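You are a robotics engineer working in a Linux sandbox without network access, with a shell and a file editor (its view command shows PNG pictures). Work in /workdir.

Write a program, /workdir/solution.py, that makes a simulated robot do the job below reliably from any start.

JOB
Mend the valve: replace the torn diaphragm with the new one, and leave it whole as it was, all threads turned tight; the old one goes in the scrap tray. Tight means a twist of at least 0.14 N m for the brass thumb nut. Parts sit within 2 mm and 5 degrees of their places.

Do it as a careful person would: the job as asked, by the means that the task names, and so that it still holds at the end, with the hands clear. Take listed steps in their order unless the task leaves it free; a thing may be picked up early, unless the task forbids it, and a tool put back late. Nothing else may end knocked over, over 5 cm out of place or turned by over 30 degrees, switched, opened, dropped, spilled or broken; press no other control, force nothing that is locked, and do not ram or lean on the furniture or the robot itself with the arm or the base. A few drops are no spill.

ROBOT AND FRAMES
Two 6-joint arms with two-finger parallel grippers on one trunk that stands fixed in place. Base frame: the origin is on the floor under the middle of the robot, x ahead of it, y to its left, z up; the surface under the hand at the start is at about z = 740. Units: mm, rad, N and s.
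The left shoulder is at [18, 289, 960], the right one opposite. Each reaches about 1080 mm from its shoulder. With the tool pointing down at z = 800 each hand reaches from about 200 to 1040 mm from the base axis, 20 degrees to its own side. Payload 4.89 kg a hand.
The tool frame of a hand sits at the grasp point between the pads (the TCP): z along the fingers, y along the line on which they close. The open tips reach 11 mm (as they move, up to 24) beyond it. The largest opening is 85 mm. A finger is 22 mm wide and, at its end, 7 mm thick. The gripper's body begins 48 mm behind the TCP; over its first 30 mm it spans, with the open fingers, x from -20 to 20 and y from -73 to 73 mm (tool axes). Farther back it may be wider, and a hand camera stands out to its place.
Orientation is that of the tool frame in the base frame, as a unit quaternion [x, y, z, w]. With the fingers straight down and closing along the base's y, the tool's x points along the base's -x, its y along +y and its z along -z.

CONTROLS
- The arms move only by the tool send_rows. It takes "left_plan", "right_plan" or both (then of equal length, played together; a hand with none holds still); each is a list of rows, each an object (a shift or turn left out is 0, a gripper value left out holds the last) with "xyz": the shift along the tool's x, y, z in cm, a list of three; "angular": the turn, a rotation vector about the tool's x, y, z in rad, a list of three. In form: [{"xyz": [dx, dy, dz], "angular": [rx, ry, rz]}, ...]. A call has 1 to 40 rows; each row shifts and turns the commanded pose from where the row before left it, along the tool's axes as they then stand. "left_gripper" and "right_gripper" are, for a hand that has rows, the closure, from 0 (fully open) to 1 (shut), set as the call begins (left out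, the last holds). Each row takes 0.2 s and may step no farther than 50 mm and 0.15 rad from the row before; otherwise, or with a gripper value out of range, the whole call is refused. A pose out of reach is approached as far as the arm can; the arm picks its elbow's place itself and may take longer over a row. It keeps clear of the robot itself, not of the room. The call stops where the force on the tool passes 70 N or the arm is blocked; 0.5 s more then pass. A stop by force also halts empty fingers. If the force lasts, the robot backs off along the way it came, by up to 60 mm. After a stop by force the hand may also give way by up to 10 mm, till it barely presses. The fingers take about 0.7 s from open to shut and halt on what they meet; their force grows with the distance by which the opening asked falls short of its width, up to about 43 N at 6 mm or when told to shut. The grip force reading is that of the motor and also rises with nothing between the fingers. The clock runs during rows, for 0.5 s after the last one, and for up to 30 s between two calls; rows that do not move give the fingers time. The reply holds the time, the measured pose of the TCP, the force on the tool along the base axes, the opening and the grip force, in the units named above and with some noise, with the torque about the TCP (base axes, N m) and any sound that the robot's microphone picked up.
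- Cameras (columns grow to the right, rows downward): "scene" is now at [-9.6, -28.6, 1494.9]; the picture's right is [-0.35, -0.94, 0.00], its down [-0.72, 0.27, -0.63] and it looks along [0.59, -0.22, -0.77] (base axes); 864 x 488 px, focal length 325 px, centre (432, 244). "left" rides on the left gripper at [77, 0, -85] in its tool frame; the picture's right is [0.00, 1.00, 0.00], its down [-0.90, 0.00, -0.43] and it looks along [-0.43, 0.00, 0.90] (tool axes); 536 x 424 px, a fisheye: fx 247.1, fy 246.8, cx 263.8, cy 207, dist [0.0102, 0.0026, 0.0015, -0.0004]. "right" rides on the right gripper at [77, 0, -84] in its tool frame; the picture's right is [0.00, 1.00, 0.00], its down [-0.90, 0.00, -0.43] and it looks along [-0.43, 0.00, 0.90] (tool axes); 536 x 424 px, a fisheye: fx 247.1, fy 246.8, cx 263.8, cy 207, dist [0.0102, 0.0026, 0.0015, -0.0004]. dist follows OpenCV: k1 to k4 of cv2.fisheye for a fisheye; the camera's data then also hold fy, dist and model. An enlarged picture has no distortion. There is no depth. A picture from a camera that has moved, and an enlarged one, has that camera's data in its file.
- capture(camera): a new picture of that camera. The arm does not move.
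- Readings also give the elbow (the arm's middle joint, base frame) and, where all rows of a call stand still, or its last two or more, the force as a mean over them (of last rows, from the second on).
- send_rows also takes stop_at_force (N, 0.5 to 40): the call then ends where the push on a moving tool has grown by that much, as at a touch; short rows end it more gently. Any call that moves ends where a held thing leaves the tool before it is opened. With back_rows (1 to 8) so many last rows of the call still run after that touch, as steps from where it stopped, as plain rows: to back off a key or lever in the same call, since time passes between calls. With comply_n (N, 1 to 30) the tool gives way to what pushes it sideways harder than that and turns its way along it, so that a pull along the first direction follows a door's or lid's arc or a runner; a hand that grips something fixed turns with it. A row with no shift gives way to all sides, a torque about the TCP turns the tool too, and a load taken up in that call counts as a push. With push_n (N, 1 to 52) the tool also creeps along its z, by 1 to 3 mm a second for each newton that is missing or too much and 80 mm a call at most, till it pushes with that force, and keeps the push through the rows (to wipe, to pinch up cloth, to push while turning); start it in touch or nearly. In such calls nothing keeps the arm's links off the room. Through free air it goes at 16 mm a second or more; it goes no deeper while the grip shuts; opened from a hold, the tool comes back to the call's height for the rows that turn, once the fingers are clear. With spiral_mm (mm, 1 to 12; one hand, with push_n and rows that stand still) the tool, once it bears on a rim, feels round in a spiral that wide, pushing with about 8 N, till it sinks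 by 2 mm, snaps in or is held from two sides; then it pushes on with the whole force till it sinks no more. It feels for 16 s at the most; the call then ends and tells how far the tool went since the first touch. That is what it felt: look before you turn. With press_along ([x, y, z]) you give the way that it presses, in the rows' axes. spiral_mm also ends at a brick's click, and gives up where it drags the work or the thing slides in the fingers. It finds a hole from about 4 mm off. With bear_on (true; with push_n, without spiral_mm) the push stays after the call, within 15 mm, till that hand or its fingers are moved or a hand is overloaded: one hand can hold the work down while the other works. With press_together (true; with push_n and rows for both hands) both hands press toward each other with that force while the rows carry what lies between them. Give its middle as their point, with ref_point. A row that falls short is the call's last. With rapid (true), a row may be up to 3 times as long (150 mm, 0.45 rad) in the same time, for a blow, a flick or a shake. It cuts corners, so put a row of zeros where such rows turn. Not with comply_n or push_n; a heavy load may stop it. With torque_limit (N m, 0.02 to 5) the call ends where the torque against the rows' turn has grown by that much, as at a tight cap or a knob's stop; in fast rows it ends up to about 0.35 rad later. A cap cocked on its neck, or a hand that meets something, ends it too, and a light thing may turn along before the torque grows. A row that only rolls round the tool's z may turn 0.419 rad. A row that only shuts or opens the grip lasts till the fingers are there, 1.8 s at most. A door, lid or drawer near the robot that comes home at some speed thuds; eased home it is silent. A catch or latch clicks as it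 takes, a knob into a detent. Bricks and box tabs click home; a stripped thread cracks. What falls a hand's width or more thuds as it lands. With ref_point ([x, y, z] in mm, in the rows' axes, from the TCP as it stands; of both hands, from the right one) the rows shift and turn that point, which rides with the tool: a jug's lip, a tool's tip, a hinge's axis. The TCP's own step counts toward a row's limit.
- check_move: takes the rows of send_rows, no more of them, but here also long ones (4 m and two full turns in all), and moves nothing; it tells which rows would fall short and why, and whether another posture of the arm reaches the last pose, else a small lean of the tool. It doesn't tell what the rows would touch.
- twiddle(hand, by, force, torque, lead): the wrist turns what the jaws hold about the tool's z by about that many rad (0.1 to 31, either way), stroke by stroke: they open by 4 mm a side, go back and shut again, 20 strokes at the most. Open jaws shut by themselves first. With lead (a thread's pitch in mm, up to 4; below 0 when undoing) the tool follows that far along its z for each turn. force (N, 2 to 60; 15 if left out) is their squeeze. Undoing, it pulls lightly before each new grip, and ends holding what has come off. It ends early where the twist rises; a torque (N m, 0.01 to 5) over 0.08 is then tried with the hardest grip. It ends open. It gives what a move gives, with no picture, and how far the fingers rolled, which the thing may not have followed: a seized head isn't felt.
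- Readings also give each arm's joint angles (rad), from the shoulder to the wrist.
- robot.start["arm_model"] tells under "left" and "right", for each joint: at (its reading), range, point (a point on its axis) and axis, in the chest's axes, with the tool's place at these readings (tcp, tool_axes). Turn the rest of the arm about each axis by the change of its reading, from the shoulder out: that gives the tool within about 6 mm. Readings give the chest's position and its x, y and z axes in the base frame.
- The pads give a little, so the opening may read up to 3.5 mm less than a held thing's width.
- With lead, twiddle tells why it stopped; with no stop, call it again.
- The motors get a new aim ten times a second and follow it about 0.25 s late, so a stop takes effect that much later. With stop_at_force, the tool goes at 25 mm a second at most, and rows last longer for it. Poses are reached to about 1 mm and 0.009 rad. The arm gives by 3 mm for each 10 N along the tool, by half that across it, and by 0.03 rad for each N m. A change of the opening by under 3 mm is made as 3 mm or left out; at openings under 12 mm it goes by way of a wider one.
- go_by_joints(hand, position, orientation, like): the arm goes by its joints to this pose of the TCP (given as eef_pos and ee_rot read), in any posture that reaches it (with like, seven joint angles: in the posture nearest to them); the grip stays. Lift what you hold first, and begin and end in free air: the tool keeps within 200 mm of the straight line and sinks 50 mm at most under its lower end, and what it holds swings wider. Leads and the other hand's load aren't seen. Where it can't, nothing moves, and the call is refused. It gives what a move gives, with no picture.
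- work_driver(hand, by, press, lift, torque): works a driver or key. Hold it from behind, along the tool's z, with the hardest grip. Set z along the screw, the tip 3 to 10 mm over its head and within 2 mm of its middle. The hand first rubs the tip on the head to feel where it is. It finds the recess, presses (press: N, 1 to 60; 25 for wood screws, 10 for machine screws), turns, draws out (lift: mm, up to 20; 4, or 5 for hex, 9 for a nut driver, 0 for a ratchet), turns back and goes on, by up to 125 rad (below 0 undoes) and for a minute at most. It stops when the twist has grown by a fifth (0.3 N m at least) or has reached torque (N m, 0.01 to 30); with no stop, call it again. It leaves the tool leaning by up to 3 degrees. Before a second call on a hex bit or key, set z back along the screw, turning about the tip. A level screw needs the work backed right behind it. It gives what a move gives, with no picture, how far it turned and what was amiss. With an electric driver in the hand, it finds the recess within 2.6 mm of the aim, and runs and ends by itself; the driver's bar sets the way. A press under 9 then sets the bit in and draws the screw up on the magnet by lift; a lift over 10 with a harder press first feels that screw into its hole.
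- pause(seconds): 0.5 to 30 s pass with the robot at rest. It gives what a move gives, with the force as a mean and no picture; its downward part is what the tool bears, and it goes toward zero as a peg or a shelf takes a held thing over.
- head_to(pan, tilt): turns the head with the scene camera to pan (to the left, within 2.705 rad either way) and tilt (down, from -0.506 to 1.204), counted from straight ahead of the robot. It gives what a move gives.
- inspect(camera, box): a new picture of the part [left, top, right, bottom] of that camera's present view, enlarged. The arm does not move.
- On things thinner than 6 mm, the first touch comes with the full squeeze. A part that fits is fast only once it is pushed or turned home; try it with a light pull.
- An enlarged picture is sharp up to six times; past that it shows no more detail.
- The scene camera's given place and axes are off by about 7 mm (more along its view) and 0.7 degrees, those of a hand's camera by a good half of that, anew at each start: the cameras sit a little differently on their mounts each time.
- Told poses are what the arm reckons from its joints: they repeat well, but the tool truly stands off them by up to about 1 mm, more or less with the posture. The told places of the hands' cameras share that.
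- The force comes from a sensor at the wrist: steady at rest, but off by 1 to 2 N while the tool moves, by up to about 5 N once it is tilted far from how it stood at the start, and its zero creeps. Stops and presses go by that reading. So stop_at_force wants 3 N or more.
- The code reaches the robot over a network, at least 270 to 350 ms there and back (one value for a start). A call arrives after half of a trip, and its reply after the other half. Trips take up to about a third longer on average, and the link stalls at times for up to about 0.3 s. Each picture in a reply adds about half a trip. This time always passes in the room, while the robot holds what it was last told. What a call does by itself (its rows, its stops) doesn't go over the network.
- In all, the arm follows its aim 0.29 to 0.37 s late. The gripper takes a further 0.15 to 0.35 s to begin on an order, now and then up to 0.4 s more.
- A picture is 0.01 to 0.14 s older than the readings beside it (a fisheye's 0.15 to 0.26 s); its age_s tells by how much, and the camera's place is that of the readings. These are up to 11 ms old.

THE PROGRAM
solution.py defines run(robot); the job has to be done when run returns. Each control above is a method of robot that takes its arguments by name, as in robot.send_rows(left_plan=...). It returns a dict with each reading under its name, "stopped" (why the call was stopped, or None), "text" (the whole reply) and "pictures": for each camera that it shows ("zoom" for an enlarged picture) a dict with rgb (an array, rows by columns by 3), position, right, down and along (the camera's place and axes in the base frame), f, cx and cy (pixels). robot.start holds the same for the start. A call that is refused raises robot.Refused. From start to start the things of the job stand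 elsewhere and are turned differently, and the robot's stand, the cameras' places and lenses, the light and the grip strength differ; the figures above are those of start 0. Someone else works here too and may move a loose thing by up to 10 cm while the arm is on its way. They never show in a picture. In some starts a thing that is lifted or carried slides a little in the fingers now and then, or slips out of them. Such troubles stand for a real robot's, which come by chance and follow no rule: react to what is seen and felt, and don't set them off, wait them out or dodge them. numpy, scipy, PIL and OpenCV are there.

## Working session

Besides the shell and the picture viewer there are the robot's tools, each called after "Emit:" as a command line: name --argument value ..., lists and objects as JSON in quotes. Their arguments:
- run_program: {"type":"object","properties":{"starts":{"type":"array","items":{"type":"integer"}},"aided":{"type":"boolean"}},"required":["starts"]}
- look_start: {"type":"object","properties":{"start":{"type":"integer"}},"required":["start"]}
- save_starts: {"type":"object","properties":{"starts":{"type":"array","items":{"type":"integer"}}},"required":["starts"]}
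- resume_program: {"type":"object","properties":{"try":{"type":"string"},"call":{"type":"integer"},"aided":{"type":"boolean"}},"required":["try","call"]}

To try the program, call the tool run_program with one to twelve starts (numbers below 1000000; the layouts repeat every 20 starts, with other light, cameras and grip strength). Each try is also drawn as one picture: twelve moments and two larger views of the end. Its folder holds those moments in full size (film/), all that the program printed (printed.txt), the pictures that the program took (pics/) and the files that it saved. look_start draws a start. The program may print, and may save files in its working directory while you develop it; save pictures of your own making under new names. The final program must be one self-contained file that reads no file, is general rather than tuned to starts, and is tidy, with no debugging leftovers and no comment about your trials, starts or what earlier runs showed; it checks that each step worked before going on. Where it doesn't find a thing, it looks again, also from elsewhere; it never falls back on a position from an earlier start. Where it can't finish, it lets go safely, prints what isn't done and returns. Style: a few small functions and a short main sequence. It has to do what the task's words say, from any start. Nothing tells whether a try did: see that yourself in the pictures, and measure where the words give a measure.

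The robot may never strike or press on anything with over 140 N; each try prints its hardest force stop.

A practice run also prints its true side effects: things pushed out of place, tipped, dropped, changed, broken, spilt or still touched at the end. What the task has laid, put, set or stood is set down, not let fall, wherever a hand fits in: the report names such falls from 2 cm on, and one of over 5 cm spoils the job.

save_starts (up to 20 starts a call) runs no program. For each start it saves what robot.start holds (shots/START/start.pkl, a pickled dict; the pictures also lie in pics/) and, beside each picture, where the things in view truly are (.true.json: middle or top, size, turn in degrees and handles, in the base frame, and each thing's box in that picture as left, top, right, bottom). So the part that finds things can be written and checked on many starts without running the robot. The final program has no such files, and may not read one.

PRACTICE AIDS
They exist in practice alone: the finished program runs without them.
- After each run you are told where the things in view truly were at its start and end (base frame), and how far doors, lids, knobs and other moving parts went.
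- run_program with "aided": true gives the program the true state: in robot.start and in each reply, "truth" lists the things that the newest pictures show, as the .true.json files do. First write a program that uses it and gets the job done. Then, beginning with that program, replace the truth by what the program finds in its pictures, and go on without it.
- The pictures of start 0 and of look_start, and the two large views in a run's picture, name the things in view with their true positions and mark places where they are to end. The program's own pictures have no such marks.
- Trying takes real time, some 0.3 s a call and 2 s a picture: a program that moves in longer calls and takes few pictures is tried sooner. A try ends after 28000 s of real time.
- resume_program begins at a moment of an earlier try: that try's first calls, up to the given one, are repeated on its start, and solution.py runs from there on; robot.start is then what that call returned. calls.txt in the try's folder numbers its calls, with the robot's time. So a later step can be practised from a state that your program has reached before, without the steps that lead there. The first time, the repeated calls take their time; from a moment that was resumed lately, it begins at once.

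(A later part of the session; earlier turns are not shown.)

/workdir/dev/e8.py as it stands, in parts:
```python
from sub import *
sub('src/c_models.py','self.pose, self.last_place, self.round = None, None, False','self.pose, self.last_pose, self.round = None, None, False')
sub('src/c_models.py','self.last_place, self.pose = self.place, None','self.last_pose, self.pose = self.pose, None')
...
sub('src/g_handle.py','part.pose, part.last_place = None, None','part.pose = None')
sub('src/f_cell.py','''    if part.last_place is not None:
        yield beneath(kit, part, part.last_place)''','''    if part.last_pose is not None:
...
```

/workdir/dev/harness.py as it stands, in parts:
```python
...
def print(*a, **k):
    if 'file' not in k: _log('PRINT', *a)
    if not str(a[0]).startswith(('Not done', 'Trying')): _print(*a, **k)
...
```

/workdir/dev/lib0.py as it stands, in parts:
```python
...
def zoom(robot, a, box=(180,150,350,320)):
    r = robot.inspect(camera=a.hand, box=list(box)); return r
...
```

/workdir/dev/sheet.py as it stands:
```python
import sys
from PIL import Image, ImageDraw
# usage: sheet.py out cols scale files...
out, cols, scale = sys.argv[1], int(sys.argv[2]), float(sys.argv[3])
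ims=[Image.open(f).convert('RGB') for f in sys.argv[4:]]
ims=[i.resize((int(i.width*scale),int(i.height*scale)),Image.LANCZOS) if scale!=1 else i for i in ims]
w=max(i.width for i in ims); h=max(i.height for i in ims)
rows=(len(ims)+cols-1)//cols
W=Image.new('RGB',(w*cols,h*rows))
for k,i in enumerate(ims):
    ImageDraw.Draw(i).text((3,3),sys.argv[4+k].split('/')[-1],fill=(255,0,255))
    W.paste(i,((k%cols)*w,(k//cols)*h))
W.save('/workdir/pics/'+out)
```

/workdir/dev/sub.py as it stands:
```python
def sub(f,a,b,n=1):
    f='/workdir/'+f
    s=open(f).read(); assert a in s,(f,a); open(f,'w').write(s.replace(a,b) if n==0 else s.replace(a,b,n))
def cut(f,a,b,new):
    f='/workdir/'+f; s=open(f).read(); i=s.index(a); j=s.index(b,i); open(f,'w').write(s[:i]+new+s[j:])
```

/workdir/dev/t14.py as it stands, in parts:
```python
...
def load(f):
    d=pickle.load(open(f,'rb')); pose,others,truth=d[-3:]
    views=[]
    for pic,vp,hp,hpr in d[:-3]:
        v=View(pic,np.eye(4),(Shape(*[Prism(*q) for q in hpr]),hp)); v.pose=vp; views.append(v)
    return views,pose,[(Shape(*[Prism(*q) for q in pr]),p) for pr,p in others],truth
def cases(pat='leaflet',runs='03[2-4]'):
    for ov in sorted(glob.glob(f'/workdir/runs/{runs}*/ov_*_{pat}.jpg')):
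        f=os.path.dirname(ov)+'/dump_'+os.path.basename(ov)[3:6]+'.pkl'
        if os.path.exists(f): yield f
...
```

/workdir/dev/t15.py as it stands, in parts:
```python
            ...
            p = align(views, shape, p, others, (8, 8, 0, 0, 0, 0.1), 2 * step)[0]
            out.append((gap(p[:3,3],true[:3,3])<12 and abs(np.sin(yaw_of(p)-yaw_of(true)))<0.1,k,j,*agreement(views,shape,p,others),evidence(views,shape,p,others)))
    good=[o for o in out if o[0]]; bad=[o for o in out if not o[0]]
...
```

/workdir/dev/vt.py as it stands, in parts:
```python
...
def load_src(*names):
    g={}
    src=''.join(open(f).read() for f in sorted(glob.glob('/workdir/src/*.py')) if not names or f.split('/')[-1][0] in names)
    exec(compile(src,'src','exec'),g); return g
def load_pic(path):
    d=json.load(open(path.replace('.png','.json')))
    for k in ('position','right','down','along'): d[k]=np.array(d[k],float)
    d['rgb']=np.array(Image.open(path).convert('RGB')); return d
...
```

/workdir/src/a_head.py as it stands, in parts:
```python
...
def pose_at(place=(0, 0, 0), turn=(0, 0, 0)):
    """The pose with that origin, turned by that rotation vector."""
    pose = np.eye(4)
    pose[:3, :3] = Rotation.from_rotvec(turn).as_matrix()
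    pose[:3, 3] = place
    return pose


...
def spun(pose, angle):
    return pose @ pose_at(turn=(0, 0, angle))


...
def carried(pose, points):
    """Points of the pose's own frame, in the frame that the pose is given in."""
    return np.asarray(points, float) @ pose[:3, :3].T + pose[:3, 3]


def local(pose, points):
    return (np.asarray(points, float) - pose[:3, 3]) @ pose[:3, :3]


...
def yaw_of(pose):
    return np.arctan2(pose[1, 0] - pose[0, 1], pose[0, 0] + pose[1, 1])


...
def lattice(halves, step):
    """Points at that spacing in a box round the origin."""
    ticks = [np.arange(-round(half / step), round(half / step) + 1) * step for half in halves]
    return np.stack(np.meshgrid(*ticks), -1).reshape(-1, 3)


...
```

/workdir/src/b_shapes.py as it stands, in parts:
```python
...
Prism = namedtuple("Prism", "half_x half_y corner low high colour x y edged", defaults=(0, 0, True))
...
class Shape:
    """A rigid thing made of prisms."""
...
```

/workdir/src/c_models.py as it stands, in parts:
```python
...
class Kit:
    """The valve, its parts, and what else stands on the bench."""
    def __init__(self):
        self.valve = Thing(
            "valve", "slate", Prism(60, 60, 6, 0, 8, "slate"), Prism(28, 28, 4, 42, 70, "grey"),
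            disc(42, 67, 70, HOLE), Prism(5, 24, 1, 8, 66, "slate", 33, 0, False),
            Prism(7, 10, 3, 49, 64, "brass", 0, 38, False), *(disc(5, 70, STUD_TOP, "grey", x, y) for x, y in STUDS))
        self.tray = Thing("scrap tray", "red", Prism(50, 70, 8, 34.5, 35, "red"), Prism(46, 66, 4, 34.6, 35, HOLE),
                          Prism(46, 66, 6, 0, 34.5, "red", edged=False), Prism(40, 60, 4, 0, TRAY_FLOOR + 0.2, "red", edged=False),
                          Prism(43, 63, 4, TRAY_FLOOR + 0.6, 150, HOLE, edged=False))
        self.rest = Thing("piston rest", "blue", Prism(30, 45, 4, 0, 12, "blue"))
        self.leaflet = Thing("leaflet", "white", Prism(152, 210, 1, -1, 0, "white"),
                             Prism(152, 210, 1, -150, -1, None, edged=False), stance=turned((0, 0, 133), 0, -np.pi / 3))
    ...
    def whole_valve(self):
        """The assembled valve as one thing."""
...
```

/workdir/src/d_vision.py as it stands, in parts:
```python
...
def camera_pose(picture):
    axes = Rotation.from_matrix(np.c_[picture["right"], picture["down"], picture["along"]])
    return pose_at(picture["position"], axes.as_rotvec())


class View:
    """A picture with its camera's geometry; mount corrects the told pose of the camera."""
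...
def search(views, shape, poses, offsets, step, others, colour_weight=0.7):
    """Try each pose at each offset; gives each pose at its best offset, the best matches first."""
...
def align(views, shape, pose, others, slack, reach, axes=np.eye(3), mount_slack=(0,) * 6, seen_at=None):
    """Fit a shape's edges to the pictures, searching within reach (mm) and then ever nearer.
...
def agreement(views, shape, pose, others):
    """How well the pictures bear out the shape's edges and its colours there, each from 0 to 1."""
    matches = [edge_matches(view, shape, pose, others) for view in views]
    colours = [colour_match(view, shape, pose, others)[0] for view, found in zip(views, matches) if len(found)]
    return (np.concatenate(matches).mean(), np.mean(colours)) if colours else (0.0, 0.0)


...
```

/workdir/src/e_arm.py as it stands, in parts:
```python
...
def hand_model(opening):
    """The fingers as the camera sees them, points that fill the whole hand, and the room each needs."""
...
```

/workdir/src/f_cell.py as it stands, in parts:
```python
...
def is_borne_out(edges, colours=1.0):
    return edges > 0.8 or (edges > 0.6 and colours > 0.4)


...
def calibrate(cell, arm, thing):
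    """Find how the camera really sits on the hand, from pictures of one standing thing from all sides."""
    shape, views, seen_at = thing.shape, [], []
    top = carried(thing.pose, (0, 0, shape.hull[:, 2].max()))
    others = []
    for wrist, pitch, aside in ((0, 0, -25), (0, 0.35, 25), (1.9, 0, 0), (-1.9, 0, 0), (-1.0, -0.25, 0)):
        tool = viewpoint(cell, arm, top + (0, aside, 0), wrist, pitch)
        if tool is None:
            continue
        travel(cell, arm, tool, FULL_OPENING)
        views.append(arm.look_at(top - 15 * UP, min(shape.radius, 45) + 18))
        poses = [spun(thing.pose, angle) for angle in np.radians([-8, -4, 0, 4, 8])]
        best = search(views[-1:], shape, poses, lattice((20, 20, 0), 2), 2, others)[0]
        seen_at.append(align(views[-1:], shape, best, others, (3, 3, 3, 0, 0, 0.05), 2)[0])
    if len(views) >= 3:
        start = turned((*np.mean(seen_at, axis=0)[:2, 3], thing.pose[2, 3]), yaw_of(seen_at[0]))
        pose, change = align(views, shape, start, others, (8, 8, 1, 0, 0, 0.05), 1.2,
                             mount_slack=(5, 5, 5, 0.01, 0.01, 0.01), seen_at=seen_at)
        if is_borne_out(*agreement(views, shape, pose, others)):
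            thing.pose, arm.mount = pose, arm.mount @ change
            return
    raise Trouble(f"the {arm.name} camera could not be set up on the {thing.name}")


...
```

```bash
cd /workdir; grep -vE "pull False|stroke|standing|calibrate" runs/036_start189/log.txt | sed -E 's/ +/ /g; s/ [0-9]+s [0-9]+r\]/]/' | awk '/throw_away/{p=1} p||/INJECT/' | cut -c1-175 | head -120
```

```text
[ 316] ===== throw_away torn diaphragm at [ 769.93 -247.5 750.85] tilt 0.0 yaw -1.0 | err [-0.07 1.5 -0.15] tilt 0 yaw -90.0
[ 316] grasp new diaphragm left [671.54 184.55 769.05] [-15. 0. 0.] 12
[ 321] confirm new diaphragm 1 at [671.52 184.59 746.85] tilt 0.0 yaw -1.0 | err [-0.48 -0.41 -0.15] tilt 0 yaw -120.0 True agree [0.96 0.95] ov46
[ 323] take new diaphragm [ 0.15 0. 22.65] lean 0.1 o 11.6
[ 329] hold new diaphragm [-0.04 0. 23.15] lean 0.7 err [ 0.41 0.09 -1.17] tilt 0 yaw -134.0 True agree [0.94 0.41] ov47
[ 331] lower new diaphragm -0.23 xy [-0.1 0.14] F [-0.5 -0.9 1.1]
[ 331] inserted at [720.12 49.41 813.59] tilt 0.0 yaw -14.9 | err [ 0.12 -0.59 -0.41] tilt 0 yaw -134.0
[ 342] confirm new diaphragm 2 at [719.89 49.03 813.08] tilt 1.1 yaw -16.9 | err [-0.11 0.03 -0.92] tilt 0 yaw -134.0 True agree [0.87 0.96] ov49
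[ 342] ===== put_in new diaphragm at [719.89 49.03 813.08] tilt 1.1 yaw -16.9 | err [-0.11 0.03 -0.92] tilt 0 yaw -134.0
[ 342] grasp thrust pad left [540.04 49.43 766.38] [-30. 0. 0.] 26
[ 347] confirm thrust pad 1 at [539.92 49.32 746.74] tilt 0.0 yaw 0.0 | err [-0.08 -0.68 -0.26] tilt 0 yaw -90.0 True agree [1. 0.99] ov50
[ 349] take thrust pad [ 0.48 0. 19.36] lean -0.1 o 25.6
[ 350] INJECT drop thrust pad [-180.04 -0.02 12.1 ]
[ 352] PRINT Trying again: the thrust pad slipped out of the fingers.
[ 365] recognise thrust pad [540.14 49.6 749.74] at [539.79 49.33 746.94] tilt 0.2 yaw -146.2 | err [-0.21 -0.67 -0.06] tilt 0 yaw -90.0 agree [0.99 0.97] ov53
[ 365] grasp thrust pad left [539.79 49.33 766.58] [-30. 0. 0.] 26
[ 369] confirm thrust pad 1 at [539.98 49.32 746.94] tilt 0.0 yaw 1.8 | err [-0.02 -0.68 -0.06] tilt 0 yaw -90.0 True agree [0.99 0.96] ov54
[ 371] take thrust pad [-0.38 -0. 19.37] lean -0.1 o 25.6
[ 377] hold thrust pad [-0.43 -0. 19.88] lean 0.1 err [ 0.53 -0.07 -0.34] tilt 0 yaw -77.0 True agree [0.94 0.94] ov55
[ 380] lower thrust pad -0.72 xy [ 0.39 -0.32] F [-1.1 -0.4 0.2]
[ 380] inserted at [720. 48.96 816.74] tilt 0.0 yaw 15.1 | err [-0. -0.04 -0.26] tilt 0 yaw -77.0
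[ 391] confirm thrust pad 2 at [719.91 48.29 816.9 ] tilt 0.6 yaw 18.2 | err [-0.09 -0.71 -0.1 ] tilt 0 yaw -77.0 True agree [0.96 1. ] ov57
[ 391] ===== put_in thrust pad at [719.91 48.29 816.9 ] tilt 0.6 yaw 18.2 | err [-0.09 -0.71 -0.1 ] tilt 0 yaw -77.0
[ 391] grasp guide plate left [580.17 168.84 762.47] [-0.13 0. 0. ] 56
[ 395] confirm guide plate 1 at [580.41 168.59 745.74] tilt 0.0 yaw 179.9 | err [ 0.41 -0.41 -0.26] tilt 0 yaw -90.0 True agree [0.84 0.98] ov58
[ 397] take guide plate [-0.15 -0. 16.36] lean 0.1 o 56.0
[ 403] hold guide plate [ 0.45 -0. 16.01] lean 0.2 err [ 0.5 -0.37 0.45] tilt 0 yaw -90.0 True agree [0.84 0.9 ] ov59
[ 407] lower guide plate 0.26 xy [ 0.09 -0.31] F [ 0.7 -3.1 9.6]
[ 407] inserted at [720.12 49.41 815.74] tilt 0.0 yaw -179.9 | err [ 0.12 0.41 -0.26] tilt 0 yaw -90.0
[ 418] confirm guide plate 2 at [719.8 48.75 816.1 ] tilt 0.2 yaw 180.0 | err [-0.2 -0.25 0.1 ] tilt 0 yaw -90.0 True agree [0.91 1. ] ov61
[ 418] ===== put_in guide plate at [719.8 48.75 816.1 ] tilt 0.2 yaw 180.0 | err [-0.2 -0.25 0.1 ] tilt 0 yaw -90.0
[ 418] grasp air cylinder left [559.66 -51.29 763.47] [-90.09 0. 0. ] 56
[ 423] confirm air cylinder 1 at [559.65 -45.85 754.74] tilt 0.0 yaw 179.9 | err [-0.35 10.15 -0.26] tilt 0 yaw -90.0 True agree [1. 0.73] ov62
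[ 425] take air cylinder [-0.57 0. 8.57] lean 0.2 o 56.0
[ 426] INJECT drop air cylinder [-159.97 -100.56 19.2 ]
[ 431] PRINT Trying again: the left arm does not get through.
[ 441] hold air cylinder [-6.93 0. 30.29] lean 23.7 err [ 1.1 7.52 -5.91] tilt 21 yaw -89.0 True agree [0.61 0.77] ov63
[ 443] lower air cylinder 1.06 xy [0.27 0.21] F [-0.1 -0.8 -1.8]
[ 448] confirm air cylinder 1 at [660.09 195.31 754.74] tilt 0.0 yaw -179.1 | err [ 0.09 10.31 -0.26] tilt 0 yaw -89.0 True agree [0.99 0.74] ov64
[ 460] recognise air cylinder [660.17 189.81 754.74] at [660.33 184.45 755.1 ] tilt 0.1 yaw 1.0 | err [ 0.33 -0.55 0.1 ] tilt 0 yaw -89.0 agree [0.87 0.81] ov67
[ 460] grasp air cylinder left [660.24 189.95 763.82] [-89.05 0. 0. ] 56
[ 464] confirm air cylinder 1 at [660.29 184.28 755.1 ] tilt 0.0 yaw 0.8 | err [ 0.29 -0.72 0.1 ] tilt 0 yaw -89.0 True agree [1. 0.59] ov68
[ 466] take air cylinder [-1.76 0. 8.8 ] lean 0.2 o 56.0
[ 468] INJECT drop air cylinder [-60.27 139.78 115.86]
[ 469] call send_rows left [660.1 190.8 902.4] F [-0.9, -0.2, -1.3] o 64.8 thud
[ 470] PRINT Trying again: the air cylinder slipped out of the fingers.
[ 483] recognise air cylinder [660.1 189.09 757.49] at [647.96 192.96 754.9 ] tilt 0.1 yaw 2.2 | err [-0.04 -0.04 -0.1 ] tilt 0 yaw -88.0 agree [0.84 0.84] ov71
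[ 483] grasp air cylinder left [647.75 198.46 763.63] [-87.78 0. 0. ] 56
[ 487] confirm air cylinder 1 at [647.86 192.9 754.9 ] tilt 0.0 yaw 2.1 | err [-0.14 -0.1 -0.1 ] tilt 0 yaw -88.0 True agree [1. 0.89] ov72
[ 489] take air cylinder [0.01 0. 9.7 ] lean -0.1 o 56.0
[ 490] INJECT drop air cylinder [-72.65 149.09 24.37]
[ 495] call send_rows left [695.7 90.7 934.1] F [-6.2, 5.3, 4.7] o 47.6 stopped in row 22 (left hand): the held thing left the tool; the comma 
[ 495] PRINT Trying again: the air cylinder slipped out of the fingers.
[ 496] call send_rows left [ 696. 89.7 1011.1] F [-0.9, -0.9, -0.9] o 49.6 thud
[ 508] recognise air cylinder [694.91 91.23 838.45] None agree [0.31 0. ] ov75
[ 526] recognise air cylinder [596.38 152.44 761.55] at [606.39 145.32 768.15] tilt 90.0 yaw 69.7 | err [ 0.39 -0.68 0.15] tilt 90 yaw -20.0 agree [0.98 0.84] ov78
[ 526] grasp air cylinder left [605.1 157.57 794.52] [69.73 60. 0.11] 56
[ 530] confirm air cylinder 1 at [606.2 145.4 768.15] tilt 90.0 yaw 69.7 | err [ 0.2 -0.6 0.15] tilt 90 yaw -20.0 True agree [1. 0.8] ov79
[ 532] take air cylinder [-16.51 0. 23.54] lean -29.9 o 56.0
[ 539] hold air cylinder [-17.26 0. 23.1 ] lean -29.9 err [-0.35 -0.45 -0.34] tilt 0 yaw -20.0 True agree [0.98 1. ] ov80
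[ 540] lower air cylinder 20.52 xy [1. 0.15] F [-0.3 -0.2 -1.7]
[ 540] PRINT Trying again: the air cylinder does not come to rest where it should.
[ 548] hold air cylinder [-17.65 0. 21.56] lean -25.8 err [-0.26 -0.04 -0.22] tilt 4 yaw -20.0 True agree [0.99 1. ] ov81
[ 549] lower air cylinder 16.75 xy [0.04 0.09] F [-0.7 -0.7 -2. ]
[ 549] PRINT Trying again: the air cylinder does not come to rest where it should.
[ 557] hold air cylinder [-18.13 0. 14.48] lean -7.0 err [-0.65 0.05 -0.01] tilt 19 yaw -21.0 True agree [0.86 0.95] ov82
[ 559] lower air cylinder 0.55 xy [ 0.06 -0.29] F [-0.9 -1.2 -2.1]
[ 564] confirm air cylinder 1 at [565.74 -51.8 754.74] tilt 0.0 yaw 69.6 | err [-0.26 0.2 -0.26] tilt 0 yaw -20.0 True agree [0.99 0.89] ov83
[ 576] recognise air cylinder [560.59 -49.89 754.74] at [565.5 -52.16 754.65] tilt 0.1 yaw 69.6 | err [-0.5 -0.16 -0.35] tilt 0 yaw -20.0 agree [0.96 0.85] ov86
[ 576] grasp air cylinder left [560.35 -50.25 763.36] [-20.41 0. 0. ] 56
[ 580] confirm air cylinder 1 at [565.58 -52.26 754.63] tilt 0.0 yaw 69.5 | err [-0.42 -0.26 -0.37] tilt 0 yaw -20.0 True agree [0.98 0.96] ov87
[ 582] take air cylinder [0.08 0. 8.77] lean -0.0 o 56.0
[ 588] hold air cylinder [ 0.23 -0. 8.48] lean -0.0 err [-0.35 0.43 0.15] tilt 0 yaw 90.0 True agree [0.94 0.92] ov88
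[ 592] lower air cylinder -0.11 xy [0.78 0.06] F [-1.7 -0.1 5.8]
[ 592] inserted at [720.11 54.91 836.74] tilt 0.0 yaw -179.9 | err [-0.89 -0.09 -0.26] tilt 0 yaw 90.0
[ 603] confirm air cylinder 2 at [720.61 54.57 836.84] tilt 0.1 yaw -179.9 | err [-0.39 -0.43 -0.16] tilt 0 yaw 90.0 True agree [1. 0.89] ov90
[ 603] ===== put_in air cylinder at [720.61 54.57 836.84] tilt 0.1 yaw -179.9 | err [-0.39 -0.43 -0.16] tilt 0 yaw 90.0
[ 687] not bare [600.12 -30.59 739.74]
[ 690] not bare [540.12 49.41 739.74]
[ 693] not bare [560.12 149.41 739.74]
[ 696] not bare [540.12 -10.59 739.74]
[ 705] not bare [520.12 109.41 739.74]
[ 708] not bare [ 660.12 -170.59 739.74]
[ 711] not bare [ 600.12 -150.59 739.74]
[ 714] not bare [520.12 -70.59 739.74]
[ 723] not bare [480.12 49.41 739.74]
[ 726] not bare [540.12 209.41 739.74]
[ 729] not bare [480.12 -10.59 739.74]
[ 732] not bare [500.12 169.41 739.74]
[ 741] not bare [740.12 -70.59 739.74]
[ 744] not bare [460.12 109.41 739.74]
[ 747] not bare [ 620.12 -210.59 739.74]
[ 750] not bare [540.12 269.41 739.74]
[ 759] not bare [ 560.12 -190.59 739.74]
[ 762] not bare [ 480.12 -130.59 739.74]
[ 765] not bare [480.12 229.41 739.74]
[ 768] not bare [ 500.12 -190.59 739.74]
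[ 774] PRINT Not done: look into the air cylinder.
[ 774] PRINT Not done: put in the piston.
[ 774] PRINT Not done: put in the cover.
[ 774] PRINT Not done: screw on the front thumb nut.
[ 774] PRINT Not done: screw on the back thumb nut.
[ 774] PRINT Not done: tighten the front thumb nut.
[ 774] PRINT Not done: tighten the back thumb nut.
[ 779] end
```

```bash
cd /workdir && for s in 187 192 196; do echo == $s; grep -E "screw_on|tighten|twiddle|torque|PRINT" runs/036_start$s/log.txt | sed -E 's/ at \[[^]]*\]//; s/ +/ /g; s/ [0-9]+s [0-9]+r\]/]/' | tail -9 | cut -c1-170; done
```

```text
== 187
[ 654] call send_rows left [700.8 -30.7 898.8] F [0.3, 1.0, 1.1] o 20.4 stopped in row 14 (left hand): the torque grew by the amount asked; th 
[ 664] ===== screw_on front thumb nut tilt 1.1 yaw -3.3 | err [-0.54 0.01 0.4 ] tilt 0 yaw 150.0
[ 720] call send_rows left [739.3 -68.6 899.3] F [0.1, 1.2, 0.6] o 20.8 stopped in row 14 (left hand): the torque grew by the amount asked; th 
[ 730] ===== screw_on back thumb nut tilt 1.2 yaw -4.1 | err [-0.7 0.07 0.4 ] tilt 0 yaw 86.0
[ 735] call twiddle left [700.1 -31.2 899.1] F [-0.1, -0.1, 0.4] o 33.6 the twist at the wrist rose to the torque asked for 
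[ 737] ===== tighten front thumb nut tilt 1.1 yaw -3.3 | err [-0.54 0.01 0.4 ] tilt 0 yaw 143.0
[ 742] call twiddle left [738.5 -69. 898.7] F [0.1, -0.3, 0.7] o 31.6 the twist at the wrist rose to the torque asked for 
[ 744] ===== tighten back thumb nut tilt 1.2 yaw -4.1 | err [-0.7 0.07 0.4 ] tilt 0 yaw 71.0
[ 744] PRINT The valve is mended.
== 192
[ 603] PRINT Trying again: the back thumb nut slipped out of the fingers.
[ 627] PRINT Trying again: the back thumb nut slipped out of the fingers.
[ 696] call send_rows left [689.1 131.2 900.2] F [0.1, 0.3, 0.6] o 20.5 stopped in row 14 (left hand): the torque grew by the amount asked; th 
[ 706] ===== screw_on back thumb nut tilt 0.4 yaw 0.3 | err [-0.07 0.61 1.23] tilt 0 yaw -113.0
[ 711] call twiddle left [650.9 169.5 899.7] F [0.9, 0.3, 0.8] o 32.5 the twist at the wrist rose to the torque asked for 
[ 713] ===== tighten front thumb nut tilt 1.2 yaw -2.1 | err [-0.11 0.63 1.26] tilt 0 yaw 54.0
[ 717] call twiddle left [689.1 131.2 899.4] F [1.4, 0.6, 1.0] o 33.5 the twist at the wrist rose to the torque asked for 
[ 719] ===== tighten back thumb nut tilt 0.4 yaw 0.3 | err [-0.07 0.61 1.23] tilt 0 yaw -133.0
[ 719] PRINT The valve is mended.
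== 196
[ 574] ===== screw_on front thumb nut tilt 1.3 yaw -2.9 | err [0.23 0.34 1.47] tilt 0 yaw 105.0
[ 584] PRINT Trying again: the back thumb nut slipped out of the fingers.
[ 703] call send_rows left [638.6 -19. 899.8] F [1.0, -1.9, -0.4] o 20.3 stopped in row 14 (left hand): the torque grew by the amount asked; th 
[ 713] ===== screw_on back thumb nut tilt 0.7 yaw -0.4 | err [0.23 0.12 1.56] tilt 0 yaw -158.0
[ 718] call twiddle left [600.7 19.2 899.9] F [0.5, -1.5, 0.3] o 33.6 the twist at the wrist rose to the torque asked for 
[ 720] ===== tighten front thumb nut tilt 1.3 yaw -2.9 | err [0.23 0.34 1.47] tilt 0 yaw 97.0
[ 725] call twiddle left [638.8 -18.7 900.3] F [0.5, -1.2, 0.1] o 32.5 the twist at the wrist rose to the torque asked for 
[ 727] ===== tighten back thumb nut tilt 0.7 yaw -0.4 | err [0.23 0.12 1.56] tilt 0 yaw -166.0
[ 727] PRINT The valve is mended.
```

```bash
cd /workdir && for d in runs/03[2-6]*; do echo -n "$(basename $d | cut -c1-3,10-) $(grep 'calibrate left' $d/log.txt | sed -E 's/.*\] (-?[0-9.]+) \[.*agree/\1/; s/ov.*//' | tr -d '\n')| "; done; echo; head -8 runs/036_start189/log.txt | cut -c1-200; python3 dev/sheet.py a.png 4 0.75 runs/036_start189/ov_00[1-8]*
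```

```text
032140 -0.16 [0.86 0.79] | 032141 -0.02 [0.85 0.82] | 032142 0.29 [0.73 0.77] | 032143 -0.18 [0.87 0.76] | 032144 0.08 [0.84 0.74] | 032145 0.39 [0.86 0.74] | 032146 0.12 [0.86 0.8 ] | 032147 -0.07 [0.85 0.85] | 032148 0.11 [0.87 0.75] | 032149 0.01 [0.82 0.76] | 032150 -0.24 [0.86 0.74] | 032151 -0.00 [0.87 0.82] | 033152 0.06 [0.88 0.78] | 033153 -0.14 [0.86 0.71] | 033154 0.10 [0.83 0.77] | 033155 -0.15 [0.88 0.79] | 033156 0.36 [0.87 0.78] | 033157 -0.41 [0.86 0.76] | 033158 0.43 [0.84 0.78] | 033159 0.22 [0.83 0.74] | 033160 0.14 [0.89 0.84] | 033161 0.05 [0.87 0.84] | 033162 0.43 [0.9  0.76] | 033163 0.09 [0.85 0.8 ] | 034164 -0.08 [0.82 0.82] | 034165 -0.21 [0.87 0.78] | 034166 0.06 [0.87 0.74] | 034167 -0.25 [0.86 0.83] | 034168 0.11 [0.89 0.75] | 034169 -0.36 [0.86 0.76] | 034170 -0.01 [0.82 0.69] | 034171 -0.20 [0.85 0.74] | 034172 0.29 [0.85 0.8 ] | 034173 0.49 [0.85 0.78] | 034174 -0.44 [0.82 0.77] | 034175 0.41 [0.87 0.76] | 035176 -0.01 [0.87 0.8 ] | 035177 0.06 [0.86 0.76] | 035178 0.34 [0.82 0.83] | 035179 0.22 [0.86 0.74] | 035180 -0.16 [0.85 0.72] | 035181 0.08 [0.87 0.78] | 035182 0.04 [0.82 0.78] | 035183 0.40 [0.87 0.8 ] | 035184 -0.04 [0.87 0.77] | 035185 0.35 [0.88 0.75] | 035186 0.51 [0.83 0.74] | 035191 -0.19 [0.85 0.81] | 036187 0.16 [0.87 0.8 ] | 036188 0.31 [0.87 0.74] | 036189 -179.90 [0.85 0.63] | 036190 0.22 [0.86 0.74] | 036192 -0.16 [0.85 0.78] | 036193 -0.10 [0.84 0.76] | 036194 0.26 [0.79 0.72] | 036195 -0.34 [0.86 0.81] | 036196 0.13 [0.86 0.74] | 036197 0.30 [0.88 0.77] | 036198 0.19 [0.89 0.78] | 036199 -0.29 [0.84 0.77] | 
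[   7    12s    84r] standing valve 2 at [717.99  50.68 813.5 ] tilt 0.0 yaw -177.9 | err [ -2.01   0.68 -48.5 ] tilt 0 yaw -90.0 agree [0.63 0.54] ov2
[  28    67s   146r] calibrate right [719.37  51.1  739.98] 179.85 [-2.21 -3.27 -4.22] agree [0.84 0.74] ov7
[  49   108s   190r] calibrate left [720.12  49.41 739.74] -179.90 [ 0.63  2.05 -3.01] agree [0.85 0.63] ov12
[  55   120s   206r] standing leaflet 2 at [938.82 169.6  872.75] tilt 60.0 yaw -6.3 | err [-19.18   0.6   -0.25] tilt 0 yaw -96.0 agree [0.77 0.84] ov14
[  55   120s   214r] standing scrap tray 2 at [ 768.99 -246.83  757.5 ] tilt 0.0 yaw -178.4 agree [0.77 0.75] ov16
[  55   120s   217r] standing piston rest 2 at [809.96 219.9  746.  ] tilt 0.0 yaw 0.4 agree [0.95 0.96] ov18
[  73   162s   273r] recognise new diaphragm [670.91 183.22 751.42] at [671.54 184.55 746.85] tilt 0.1 yaw -4.8 | err [-0.46 -0.45 -0.15] tilt 0 yaw -120.0 agree [0.86 0.98] ov21
[  73   162s   274r] grasp front thumb nut left [739.15  30.44 898.58] [-15.   0.   0.] 22
```

View /workdir/pics/a.png

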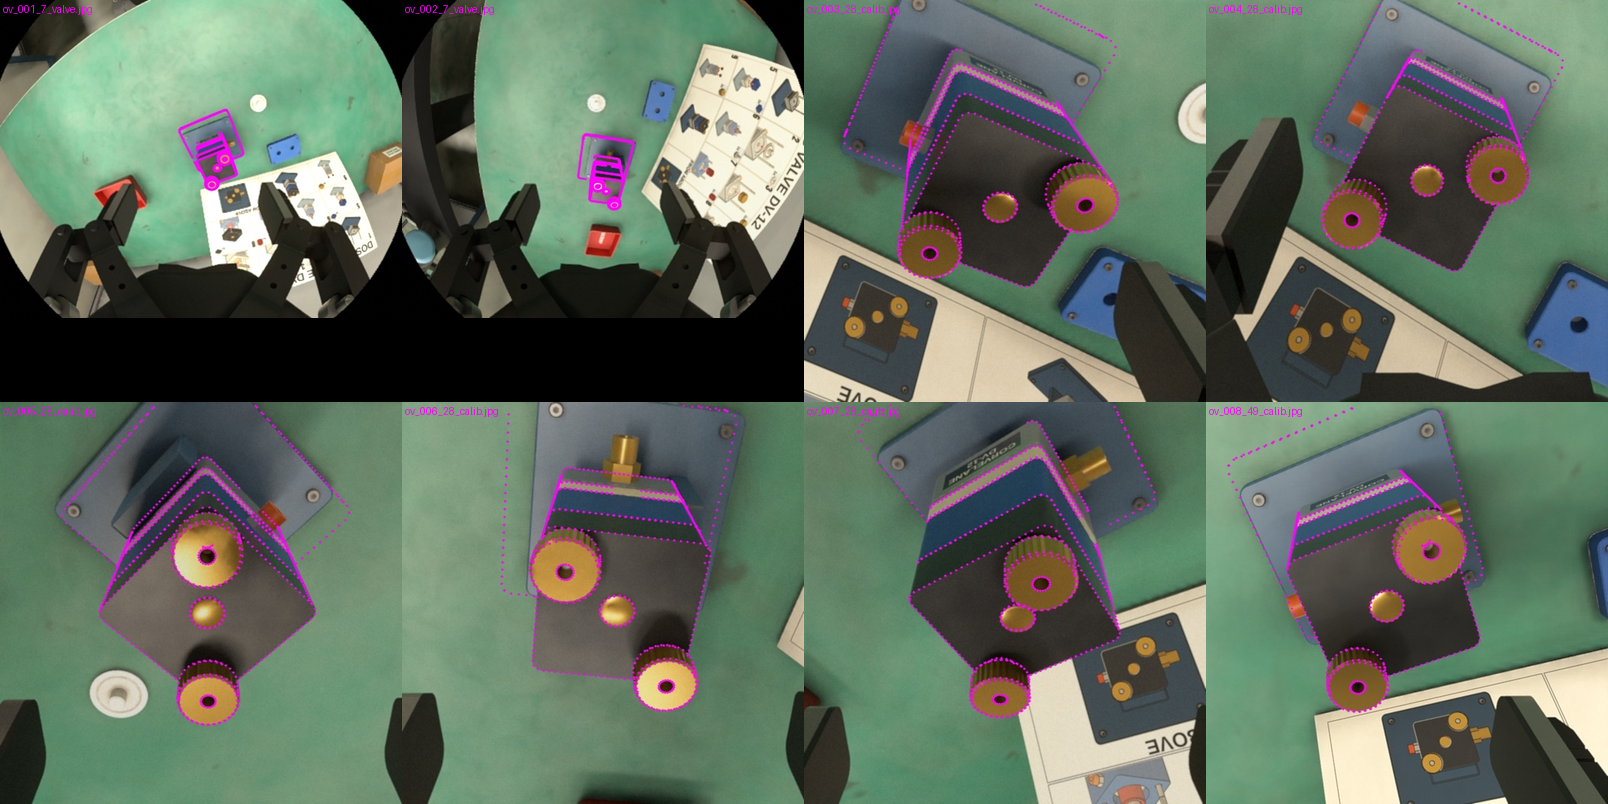

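```bash
cd /workdir/dev && ls ../runs/036_start190/pics | head -40 | tr '\n' ' '; cat > t16.py <<'EOF'
from vt import *
G=load_src(); globals().update(G)
def calib_views(run):
    st=pickle.load(open(sorted(glob.glob(f'{run}/state_*.pkl'),key=lambda f:int(f.split('_')[-1][:-4]))[0],'rb'))
    out={}
    zs=sorted(glob.glob(f'{run}/pics/*zoom.png'))[:10]
    for name,fs,m in (('right',zs[:5],st['mounts'][1]),('left',zs[5:],st['mounts'][0])):
        tfc=np.linalg.inv(camera_pose(st['start']['pictures'][name]))@pose_at(st['start'][name+'_eef_pos'],Rotation.from_quat(st['start'][name+'_ee_rot']).as_rotvec())
        out[name]=[]
        for f in fs:
            p=load_pic(f); out[name].append(View(p,m,(hand_model(85)[0],camera_pose(p)@tfc)))
    return out,st['poses']['valve']
if __name__=='__main__':
  for run in ('../runs/036_start190','../runs/036_start193','../runs/036_start199'):
    vs,pose=calib_views(run); views=vs['left']+vs['right']; kit=Kit(); whole=kit.whole_valve()
    tower=Shape(*whole.shape.prisms[1:])
    res=[]
    for hx in (50,52,54,55,56,58,60):
      for hy in (58,60,62):
        sh=Shape(Prism(hx,hy,6,0,8,'slate'))
        best=search(views,sh,[pose],lattice((16,4,0),1),1,[(tower,pose)],0)[0]
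        p=align(views,sh,best,[(tower,pose)],(2,2,0,0,0,0),1)[0]
        res.append((agreement(views,sh,p,[(tower,pose)])[0],hx,hy,local(pose,p[:3,3])))
    for r in sorted(res,key=lambda r:-r[0])[:3]: print(r)
EOF
python3 t16.py
```

```text
000_left.json 000_left.png 000_right.json 000_right.png 000_scene.json 000_scene.png 005_left.json 005_left.png 009_left.json 009_left.png 015_right.json 015_right.png 016_zoom.json 016_zoom.png 020_right.json 020_right.png 021_zoom.json 021_zoom.png 025_right.json 025_right.png 026_zoom.json 026_zoom.png 030_right.json 030_right.png 031_zoom.json 031_zoom.png 035_right.json 035_right.png 036_zoom.json 036_zoom.png 042_left.json 042_left.png 043_zoom.json 043_zoom.png 046_left.json 046_left.png 047_zoom.json 047_zoom.png 052_left.json 052_left.png (np.float32(0.5770066), 54, 60, array([10.57,  0.86,  0.  ]))
(np.float32(0.55146563), 55, 60, array([11.03,  0.76,  0.  ]))
(np.float32(0.5426062), 54, 62, array([10.59, -1.18,  0.  ]))
(np.float32(0.780057), 55, 60, array([10.55, -0.36,  0.  ]))
(np.float32(0.6756158), 55, 62, array([10.54,  2.25,  0.  ]))
(np.float32(0.63935846), 55, 58, array([10.53, -1.69,  0.  ]))
(np.float32(0.6925457), 55, 60, array([10.56,  0.8 ,  0.  ]))
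(np.float32(0.59929943), 55, 58, array([10.55, -0.85,  0.  ]))
(np.float32(0.5856611), 56, 60, array([10.58,  0.78,  0.  ]))
```

```bash
cd /workdir/dev && cat > t17.py <<'EOF'
from t16 import *
for run in sorted(glob.glob('../runs/036_start*'))[int(sys.argv[1])::2]:
    vs,pose=calib_views(run)
    if abs(yaw_of(pose))>1: pose=spun(pose,np.pi)
    row=run[-3:]
    for name in vs:
        views=vs[name]; kit=Kit(); old=kit.whole_valve().shape
        new=Shape(Prism(55,60,6,0,8,'slate',10.5),*old.prisms[1:])
        cams=[v.pose.copy() for v in views]; r=[]
        for sh in (old,new):
            for v,c in zip(views,cams): v.pose=c
            p,ch=align(views,sh,pose,[],(8,8,1,0,0,0.05),1.2,mount_slack=(5,5,5,.01,.01,.01)); r.append((p,ch))
        # effect on a point 110 mm before the camera
        d=carried(r[1][1],(0,0,110))-carried(r[0][1],(0,0,110))
        row+=f" | {name[0]} dpose {r[1][0][:3,3]-r[0][0][:3,3]} dcam {d} {np.array(agreement(views,new,p,[]))} twin {np.array(agreement(views,new,spun(p,np.pi),[]))}"
    print(row,flush=True)
EOF
(python3 t17.py 0 > /tmp/a0 &  python3 t17.py 1 > /tmp/a1; wait); sort /tmp/a0 /tmp/a1 | sed -E 's/ +/ /g'
python3 - <<'EOF'
from sub import *
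sub('src/c_models.py','Prism(60, 60, 6, 0, 8, "slate")','Prism(55, 60, 6, 0, 8, "slate", 10.5)')
EOF
sed -i "s/runs='03\[2-4\]'/runs='03[2-46]'/" t14.py
sed -i "s/and abs(np.sin(yaw_of(p)-yaw_of(true)))<0.1/and abs(np.sin(yaw_of(p)\/2 if name=='valve' else yaw_of(p)-yaw_of(true)))<0.1/" t15.py
(python3 t15.py 0 4 valve > /tmp/a0 &  python3 t15.py 2 4 valve > /tmp/a1; wait); sort /tmp/a0 /tmp/a1 | cut -c5-75
```

```text
187 | r dpose [ 0. -0. -0.07] dcam [-0.02 0.01 0.04] [0.87 0.89] twin [0.82 0.76] | l dpose [-0. 0. -0.02] dcam [0.01 0. 0. ] [0.9 0.83] twin [0.85 0.71]
188 | r dpose [-0.09 0. -0.23] dcam [0.1 0.02 0.26] [0.39 0.74] twin [0.38 0.63] | l dpose [0.02 0.01 0.03] dcam [-0.06 -0. -0.06] [0.91 0.74] twin [0.84 0.55]
189 | r dpose [ 0.01 -0. -0.02] dcam [ 0.06 -0. -0.01] [0.89 0.86] twin [0.84 0.72] | l dpose [ 0. -0. -0.02] dcam [ 0.03 0.01 -0.02] [0.9 0.77] twin [0.84 0.61]
190 | r dpose [-0. 0. -0.05] dcam [-0.04 0.02 0.03] [0.91 0.87] twin [0.85 0.73] | l dpose [0.01 0.02 0.09] dcam [ 0.15 0.05 -0.09] [0.91 0.76] twin [0.85 0.58]
192 | r dpose [ 0. 0. -0.04] dcam [-0.02 -0.02 0.01] [0.89 0.9 ] twin [0.84 0.78] | l dpose [-0. -0. -0.05] dcam [ 0.03 -0.02 -0. ] [0.9 0.79] twin [0.84 0.64]
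193 | r dpose [-0. 0. -0.03] dcam [ 0. -0. -0.02] [0.9 0.87] twin [0.86 0.75] | l dpose [ 0. -0. -0.01] dcam [-0.04 0.05 -0.01] [0.89 0.78] twin [0.83 0.62]
194 | r dpose [-0.02 0.01 -0.07] dcam [-0.14 -0.04 0.06] [0.94 0.85] twin [0.87 0.68] | l dpose [-0.01 0.01 0.01] dcam [ 0.1 0.02 -0.07] [0.83 0.74] twin [0.78 0.58]
195 | r dpose [-0. -0. -0.02] dcam [ 0.01 -0.02 0.01] [0.92 0.91] twin [0.86 0.79] | l dpose [ 0.01 -0. -0.03] dcam [-0.02 0.01 0. ] [0.9 0.83] twin [0.85 0.73]
196 | r dpose [ 0.03 0.03 -0.01] dcam [ 0.33 0.13 -0.06] [0.91 0.78] twin [0.86 0.65] | l dpose [-0. 0. -0.03] dcam [-0.03 -0.03 -0.02] [0.91 0.76] twin [0.84 0.6 ]
197 | r dpose [ 0.01 -0. -0.05] dcam [0.02 0.02 0.02] [0.9 0.82] twin [0.84 0.69] | l dpose [ 0.01 -0. -0.01] dcam [ 0.01 0.01 -0.02] [0.93 0.79] twin [0.87 0.66]
198 | r dpose [ 0. -0. -0.] dcam [ 0.02 0.02 -0.02] [0.9 0.88] twin [0.85 0.76] | l dpose [-0. 0. 0.02] dcam [-0.03 -0.05 -0.02] [0.93 0.8 ] twin [0.87 0.67]
199 | r dpose [ 0.01 -0.01 -0.08] dcam [-0.02 0.01 0.12] [0.92 0.82] twin [0.85 0.68] | l dpose [ 0. -0.01 -0.08] dcam [-0.02 -0.01 0.02] [0.89 0.79] twin [0.83 0.65]
start140 2 good 1/0 e0.75 c0.52 ev0.090 | bad 1/3 e0.67 c0.48 ev0.061 |
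start142 2 good 1/2 e0.62 c0.56 ev0.057 | bad 1/1 e0.55 c0.51 ev0.023 |
start144 2 good 1/0 e0.79 c0.58 ev0.142 | bad 1/1 e0.73 c0.46 ev0.111 |
start146 2 good 1/2 e0.76 c0.72 ev0.108 | bad 1/1 e0.68 c0.57 ev0.071 |
start148 2 good 1/0 e0.83 c0.87 ev0.158 | bad 1/1 e0.75 c0.68 ev0.116 |
start150 2 good 1/3 e0.86 c0.68 ev0.164 | bad 1/1 e0.79 c0.53 ev0.131 |
start152 2 good 1/2 e0.62 c0.64 ev0.053 | bad 1/1 e0.55 c0.50 ev0.023 |
start154 2 good 1/2 e0.70 c0.61 ev0.091 | bad 1/1 e0.62 c0.52 ev0.055 |
start156 2 good 1/2 e0.70 c0.53 ev0.100 | bad 1/3 e0.66 c0.46 ev0.077 |
start158 2 good 1/3 e0.66 c0.75 ev0.072 | bad 1/1 e0.60 c0.64 ev0.043 |
start160 2 good 1/0 e0.85 c0.71 ev0.129 | bad 1/2 e0.77 c0.62 ev0.100 |
start162 2 good 1/0 e0.91 c0.66 ev0.196 | bad 1/1 e0.83 c0.51 ev0.159 |
start164 2 good 1/0 e0.83 c0.81 ev0.157 | bad 1/1 e0.75 c0.69 ev0.121 |
start166 2 good 1/2 e0.72 c0.62 ev0.092 | bad 1/1 e0.66 c0.52 ev0.063 |
start168 2 good 1/0 e0.83 c0.85 ev0.161 | bad 1/1 e0.75 c0.70 ev0.116 |
start170 2 good 1/2 e0.74 c0.55 ev0.112 | bad 1/1 e0.68 c0.44 ev0.080 |
start172 2 good 1/1 e0.60 c0.71 ev0.041 | bad 1/2 e0.60 c0.54 ev0.043 |
start174 2 good 1/0 e0.75 c0.60 ev0.113 | bad 1/1 e0.69 c0.52 ev0.084 |
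start187 2 good 1/2 e0.72 c0.78 ev0.117 | bad 1/1 e0.66 c0.61 ev0.079 |
start189 2 good 1/1 e0.68 c0.69 ev0.086 | bad 1/2 e0.61 c0.51 ev0.052 |
start192 2 good 1/2 e0.88 c0.73 ev0.163 | bad 1/1 e0.79 c0.57 ev0.126 |
start194 2 good 1/3 e0.64 c0.55 ev0.064 | bad 1/1 e0.58 c0.42 ev0.037 |
start196 2 good 1/3 e0.64 c0.51 ev0.068 | bad 1/1 e0.55 c0.37 ev0.024 |
start198 2 good 1/2 e0.71 c0.73 ev0.102 | bad 1/1 e0.63 c0.61 ev0.058 |
```

```bash
cd /workdir/dev && python3 - <<'EOF'
from sub import *
sub('src/f_cell.py','''        if is_borne_out(*agreement(views, shape, pose, others)):
            thing.pose, arm.mount''','''        pose = max(pose, spun(pose, np.pi), key=lambda twin: sum(agreement(views, shape, twin, others)))
        if is_borne_out(*agreement(views, shape, pose, others)):
            thing.pose, arm.mount''')
EOF
cd ..; awk -F'[][ ]+' '$2>603 && $2<775' runs/036_start189/log.txt | grep -v "not bare" | sed -E 's/ +/ /g; s/ [0-9]+s [0-9]+r\]/]/' | cut -c1-170; grep -iE "sleeve" runs/036_start189/log.txt | sed -E 's/ +/ /g; s/ [0-9]+s [0-9]+r\]/]/' | cut -c1-190 | head -40
```

```text
[ 611] confirm stroke sleeve 2 at [714.76 49.52 853.27] tilt 4.4 yaw -179.4 | err [ 95.76 -167.48 97.27] tilt 90 yaw -115.0 False agree [0.29 0. ] ov92
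[ 623] recognise stroke sleeve [720.62 49.05 852.34] None agree [0.37 0. ] ov95
[ 641] recognise stroke sleeve [616.8 218.58 752.52] at [619.81 217.09 756.26] tilt 88.9 yaw 124.1 | err [0.81 0.09 0.26] tilt 90 yaw -115.0 agree [0.8 0.36] ov98
[ 641] grasp stroke sleeve left [639.72 208.31 767.74] [-23.8 55. -0. ] 22
[ 646] confirm stroke sleeve 1 at [613.72 219.63 756.26] tilt 88.9 yaw -24.1 | err [-5.28 2.63 0.26] tilt 90 yaw -115.0 False agree [0.39 0.46] ov99
[ 646] PRINT Trying again: the stroke sleeve is not where it was.
[ 659] recognise stroke sleeve [619.81 217.09 752.26] None agree [0.78 0.36] ov102
[ 677] recognise stroke sleeve [617.22 218.53 752.52] at [619.69 217.15 756.78] tilt 87.4 yaw 147.1 | err [0.69 0.15 0.78] tilt 90 yaw -115.0 agree [0.8 0.37] ov105
[ 677] grasp stroke sleeve left [601.83 225.05 771.07] [-23.87 -45. 0. ] 22
[ 681] confirm stroke sleeve 1 at [619.52 217.06 756.78] tilt 87.4 yaw 155.7 | err [0.52 0.06 0.78] tilt 90 yaw -115.0 True agree [0.91 0.82] ov106
[ 683] take stroke sleeve [-4.97 0. 23.46] lean 42.8 o 20.4
[ 700] hold stroke sleeve [-3.95 -0. 25.14] lean 40.2 err [ 0.77 0.91 -1.05] tilt 2 yaw 89.0 True agree [0.86 1. ] ov107
[ 701] lower stroke sleeve 18.61 xy [-0.42 0.78] F [ 0. -1.2 0.3]
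[ 701] PRINT Trying again: the stroke sleeve does not come to rest where it should.
[ 718] hold stroke sleeve [-4.48 0. 25.74] lean 40.1 err [ 1.73 0.83 -1.7 ] tilt 5 yaw 59.0 True agree [0.86 1. ] ov108
[ 719] lower stroke sleeve 18.09 xy [ 0.71 -0. ] F [-0.1 -0.8 0.9]
[ 719] PRINT Trying again: the stroke sleeve does not come to rest where it should.
[ 736] hold stroke sleeve [-4.7 0. 26. ] lean 40.2 err [ 1.07 0.65 -2.28] tilt 5 yaw 59.0 True agree [0.85 1. ] ov109
[ 737] lower stroke sleeve 17.89 xy [ 0.52 -0.24] F [-0.7 -1. 0.8]
[ 737] PRINT Trying again: the stroke sleeve does not come to rest where it should.
[ 754] hold stroke sleeve [-5.06 0. 26.43] lean 40.2 err [ 1.11 0.76 -2.51] tilt 5 yaw 59.0 True agree [0.88 0.95] ov110
[ 755] lower stroke sleeve 17.22 xy [ 0.26 -0.1 ] F [-1.1 -0.8 1.1]
[ 755] PRINT Trying again: the stroke sleeve does not come to rest where it should.
[ 772] hold stroke sleeve [-5.76 0. 27.25] lean 39.9 err [ 1.04 0.65 -2.98] tilt 5 yaw 59.0 True agree [0.86 0.9 ] ov111
[ 773] lower stroke sleeve 16.37 xy [0.66 0.08] F [-0.4 -0.9 0.5]
[ 773] PRINT Trying again: the stroke sleeve does not come to rest where it should.
[ 774] look_into raised there is no room for the stroke sleeve
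[ 774] PRINT Stopped: there is no room for the stroke sleeve.
[ 774] PRINT Not done: look into the air cylinder.
[ 774] PRINT Not done: put in the piston.
[ 774] PRINT Not done: put in the stroke sleeve.
[ 774] PRINT Not done: put in the cover.
[ 774] PRINT Not done: screw on the front thumb nut.
[ 774] PRINT Not done: screw on the back thumb nut.
[ 774] PRINT Not done: tighten the front thumb nut.
[ 774] PRINT Not done: tighten the back thumb nut.
[ 253] confirm stroke sleeve 2 at [559.61 -51.01 767.92] tilt 0.4 yaw -180.0 | err [-0.39 -0.01 -0.08] tilt 0 yaw -90.0 True agree [0.96 0.8 ] ov35
[ 611] confirm stroke sleeve 2 at [714.76 49.52 853.27] tilt 4.4 yaw -179.4 | err [ 95.76 -167.48 97.27] tilt 90 yaw -115.0 False agree [0.29 0. ] ov92
[ 623] recognise stroke sleeve [720.62 49.05 852.34] None agree [0.37 0. ] ov95
[ 641] recognise stroke sleeve [616.8 218.58 752.52] at [619.81 217.09 756.26] tilt 88.9 yaw 124.1 | err [0.81 0.09 0.26] tilt 90 yaw -115.0 agree [0.8 0.36] ov98
[ 641] grasp stroke sleeve left [639.72 208.31 767.74] [-23.8 55. -0. ] 22
[ 646] confirm stroke sleeve 1 at [613.72 219.63 756.26] tilt 88.9 yaw -24.1 | err [-5.28 2.63 0.26] tilt 90 yaw -115.0 False agree [0.39 0.46] ov99
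[ 646] PRINT Trying again: the stroke sleeve is not where it was.
[ 659] recognise stroke sleeve [619.81 217.09 752.26] None agree [0.78 0.36] ov102
[ 677] recognise stroke sleeve [617.22 218.53 752.52] at [619.69 217.15 756.78] tilt 87.4 yaw 147.1 | err [0.69 0.15 0.78] tilt 90 yaw -115.0 agree [0.8 0.37] ov105
[ 677] grasp stroke sleeve left [601.83 225.05 771.07] [-23.87 -45. 0. ] 22
[ 681] confirm stroke sleeve 1 at [619.52 217.06 756.78] tilt 87.4 yaw 155.7 | err [0.52 0.06 0.78] tilt 90 yaw -115.0 True agree [0.91 0.82] ov106
[ 683] take stroke sleeve [-4.97 0. 23.46] lean 42.8 o 20.4
[ 700] hold stroke sleeve [-3.95 -0. 25.14] lean 40.2 err [ 0.77 0.91 -1.05] tilt 2 yaw 89.0 True agree [0.86 1. ] ov107
[ 701] lower stroke sleeve 18.61 xy [-0.42 0.78] F [ 0. -1.2 0.3]
[ 701] PRINT Trying again: the stroke sleeve does not come to rest where it should.
[ 718] hold stroke sleeve [-4.48 0. 25.74] lean 40.1 err [ 1.73 0.83 -1.7 ] tilt 5 yaw 59.0 True agree [0.86 1. ] ov108
[ 719] lower stroke sleeve 18.09 xy [ 0.71 -0. ] F [-0.1 -0.8 0.9]
[ 719] PRINT Trying again: the stroke sleeve does not come to rest where it should.
[ 736] hold stroke sleeve [-4.7 0. 26. ] lean 40.2 err [ 1.07 0.65 -2.28] tilt 5 yaw 59.0 True agree [0.85 1. ] ov109
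[ 737] lower stroke sleeve 17.89 xy [ 0.52 -0.24] F [-0.7 -1. 0.8]
[ 737] PRINT Trying again: the stroke sleeve does not come to rest where it should.
[ 754] hold stroke sleeve [-5.06 0. 26.43] lean 40.2 err [ 1.11 0.76 -2.51] tilt 5 yaw 59.0 True agree [0.88 0.95] ov110
[ 755] lower stroke sleeve 17.22 xy [ 0.26 -0.1 ] F [-1.1 -0.8 1.1]
[ 755] PRINT Trying again: the stroke sleeve does not come to rest where it should.
[ 772] hold stroke sleeve [-5.76 0. 27.25] lean 39.9 err [ 1.04 0.65 -2.98] tilt 5 yaw 59.0 True agree [0.86 0.9 ] ov111
[ 773] lower stroke sleeve 16.37 xy [0.66 0.08] F [-0.4 -0.9 0.5]
[ 773] PRINT Trying again: the stroke sleeve does not come to rest where it should.
[ 774] look_into raised there is no room for the stroke sleeve
[ 774] PRINT Stopped: there is no room for the stroke sleeve.
[ 774] PRINT Not done: put in the stroke sleeve.
```

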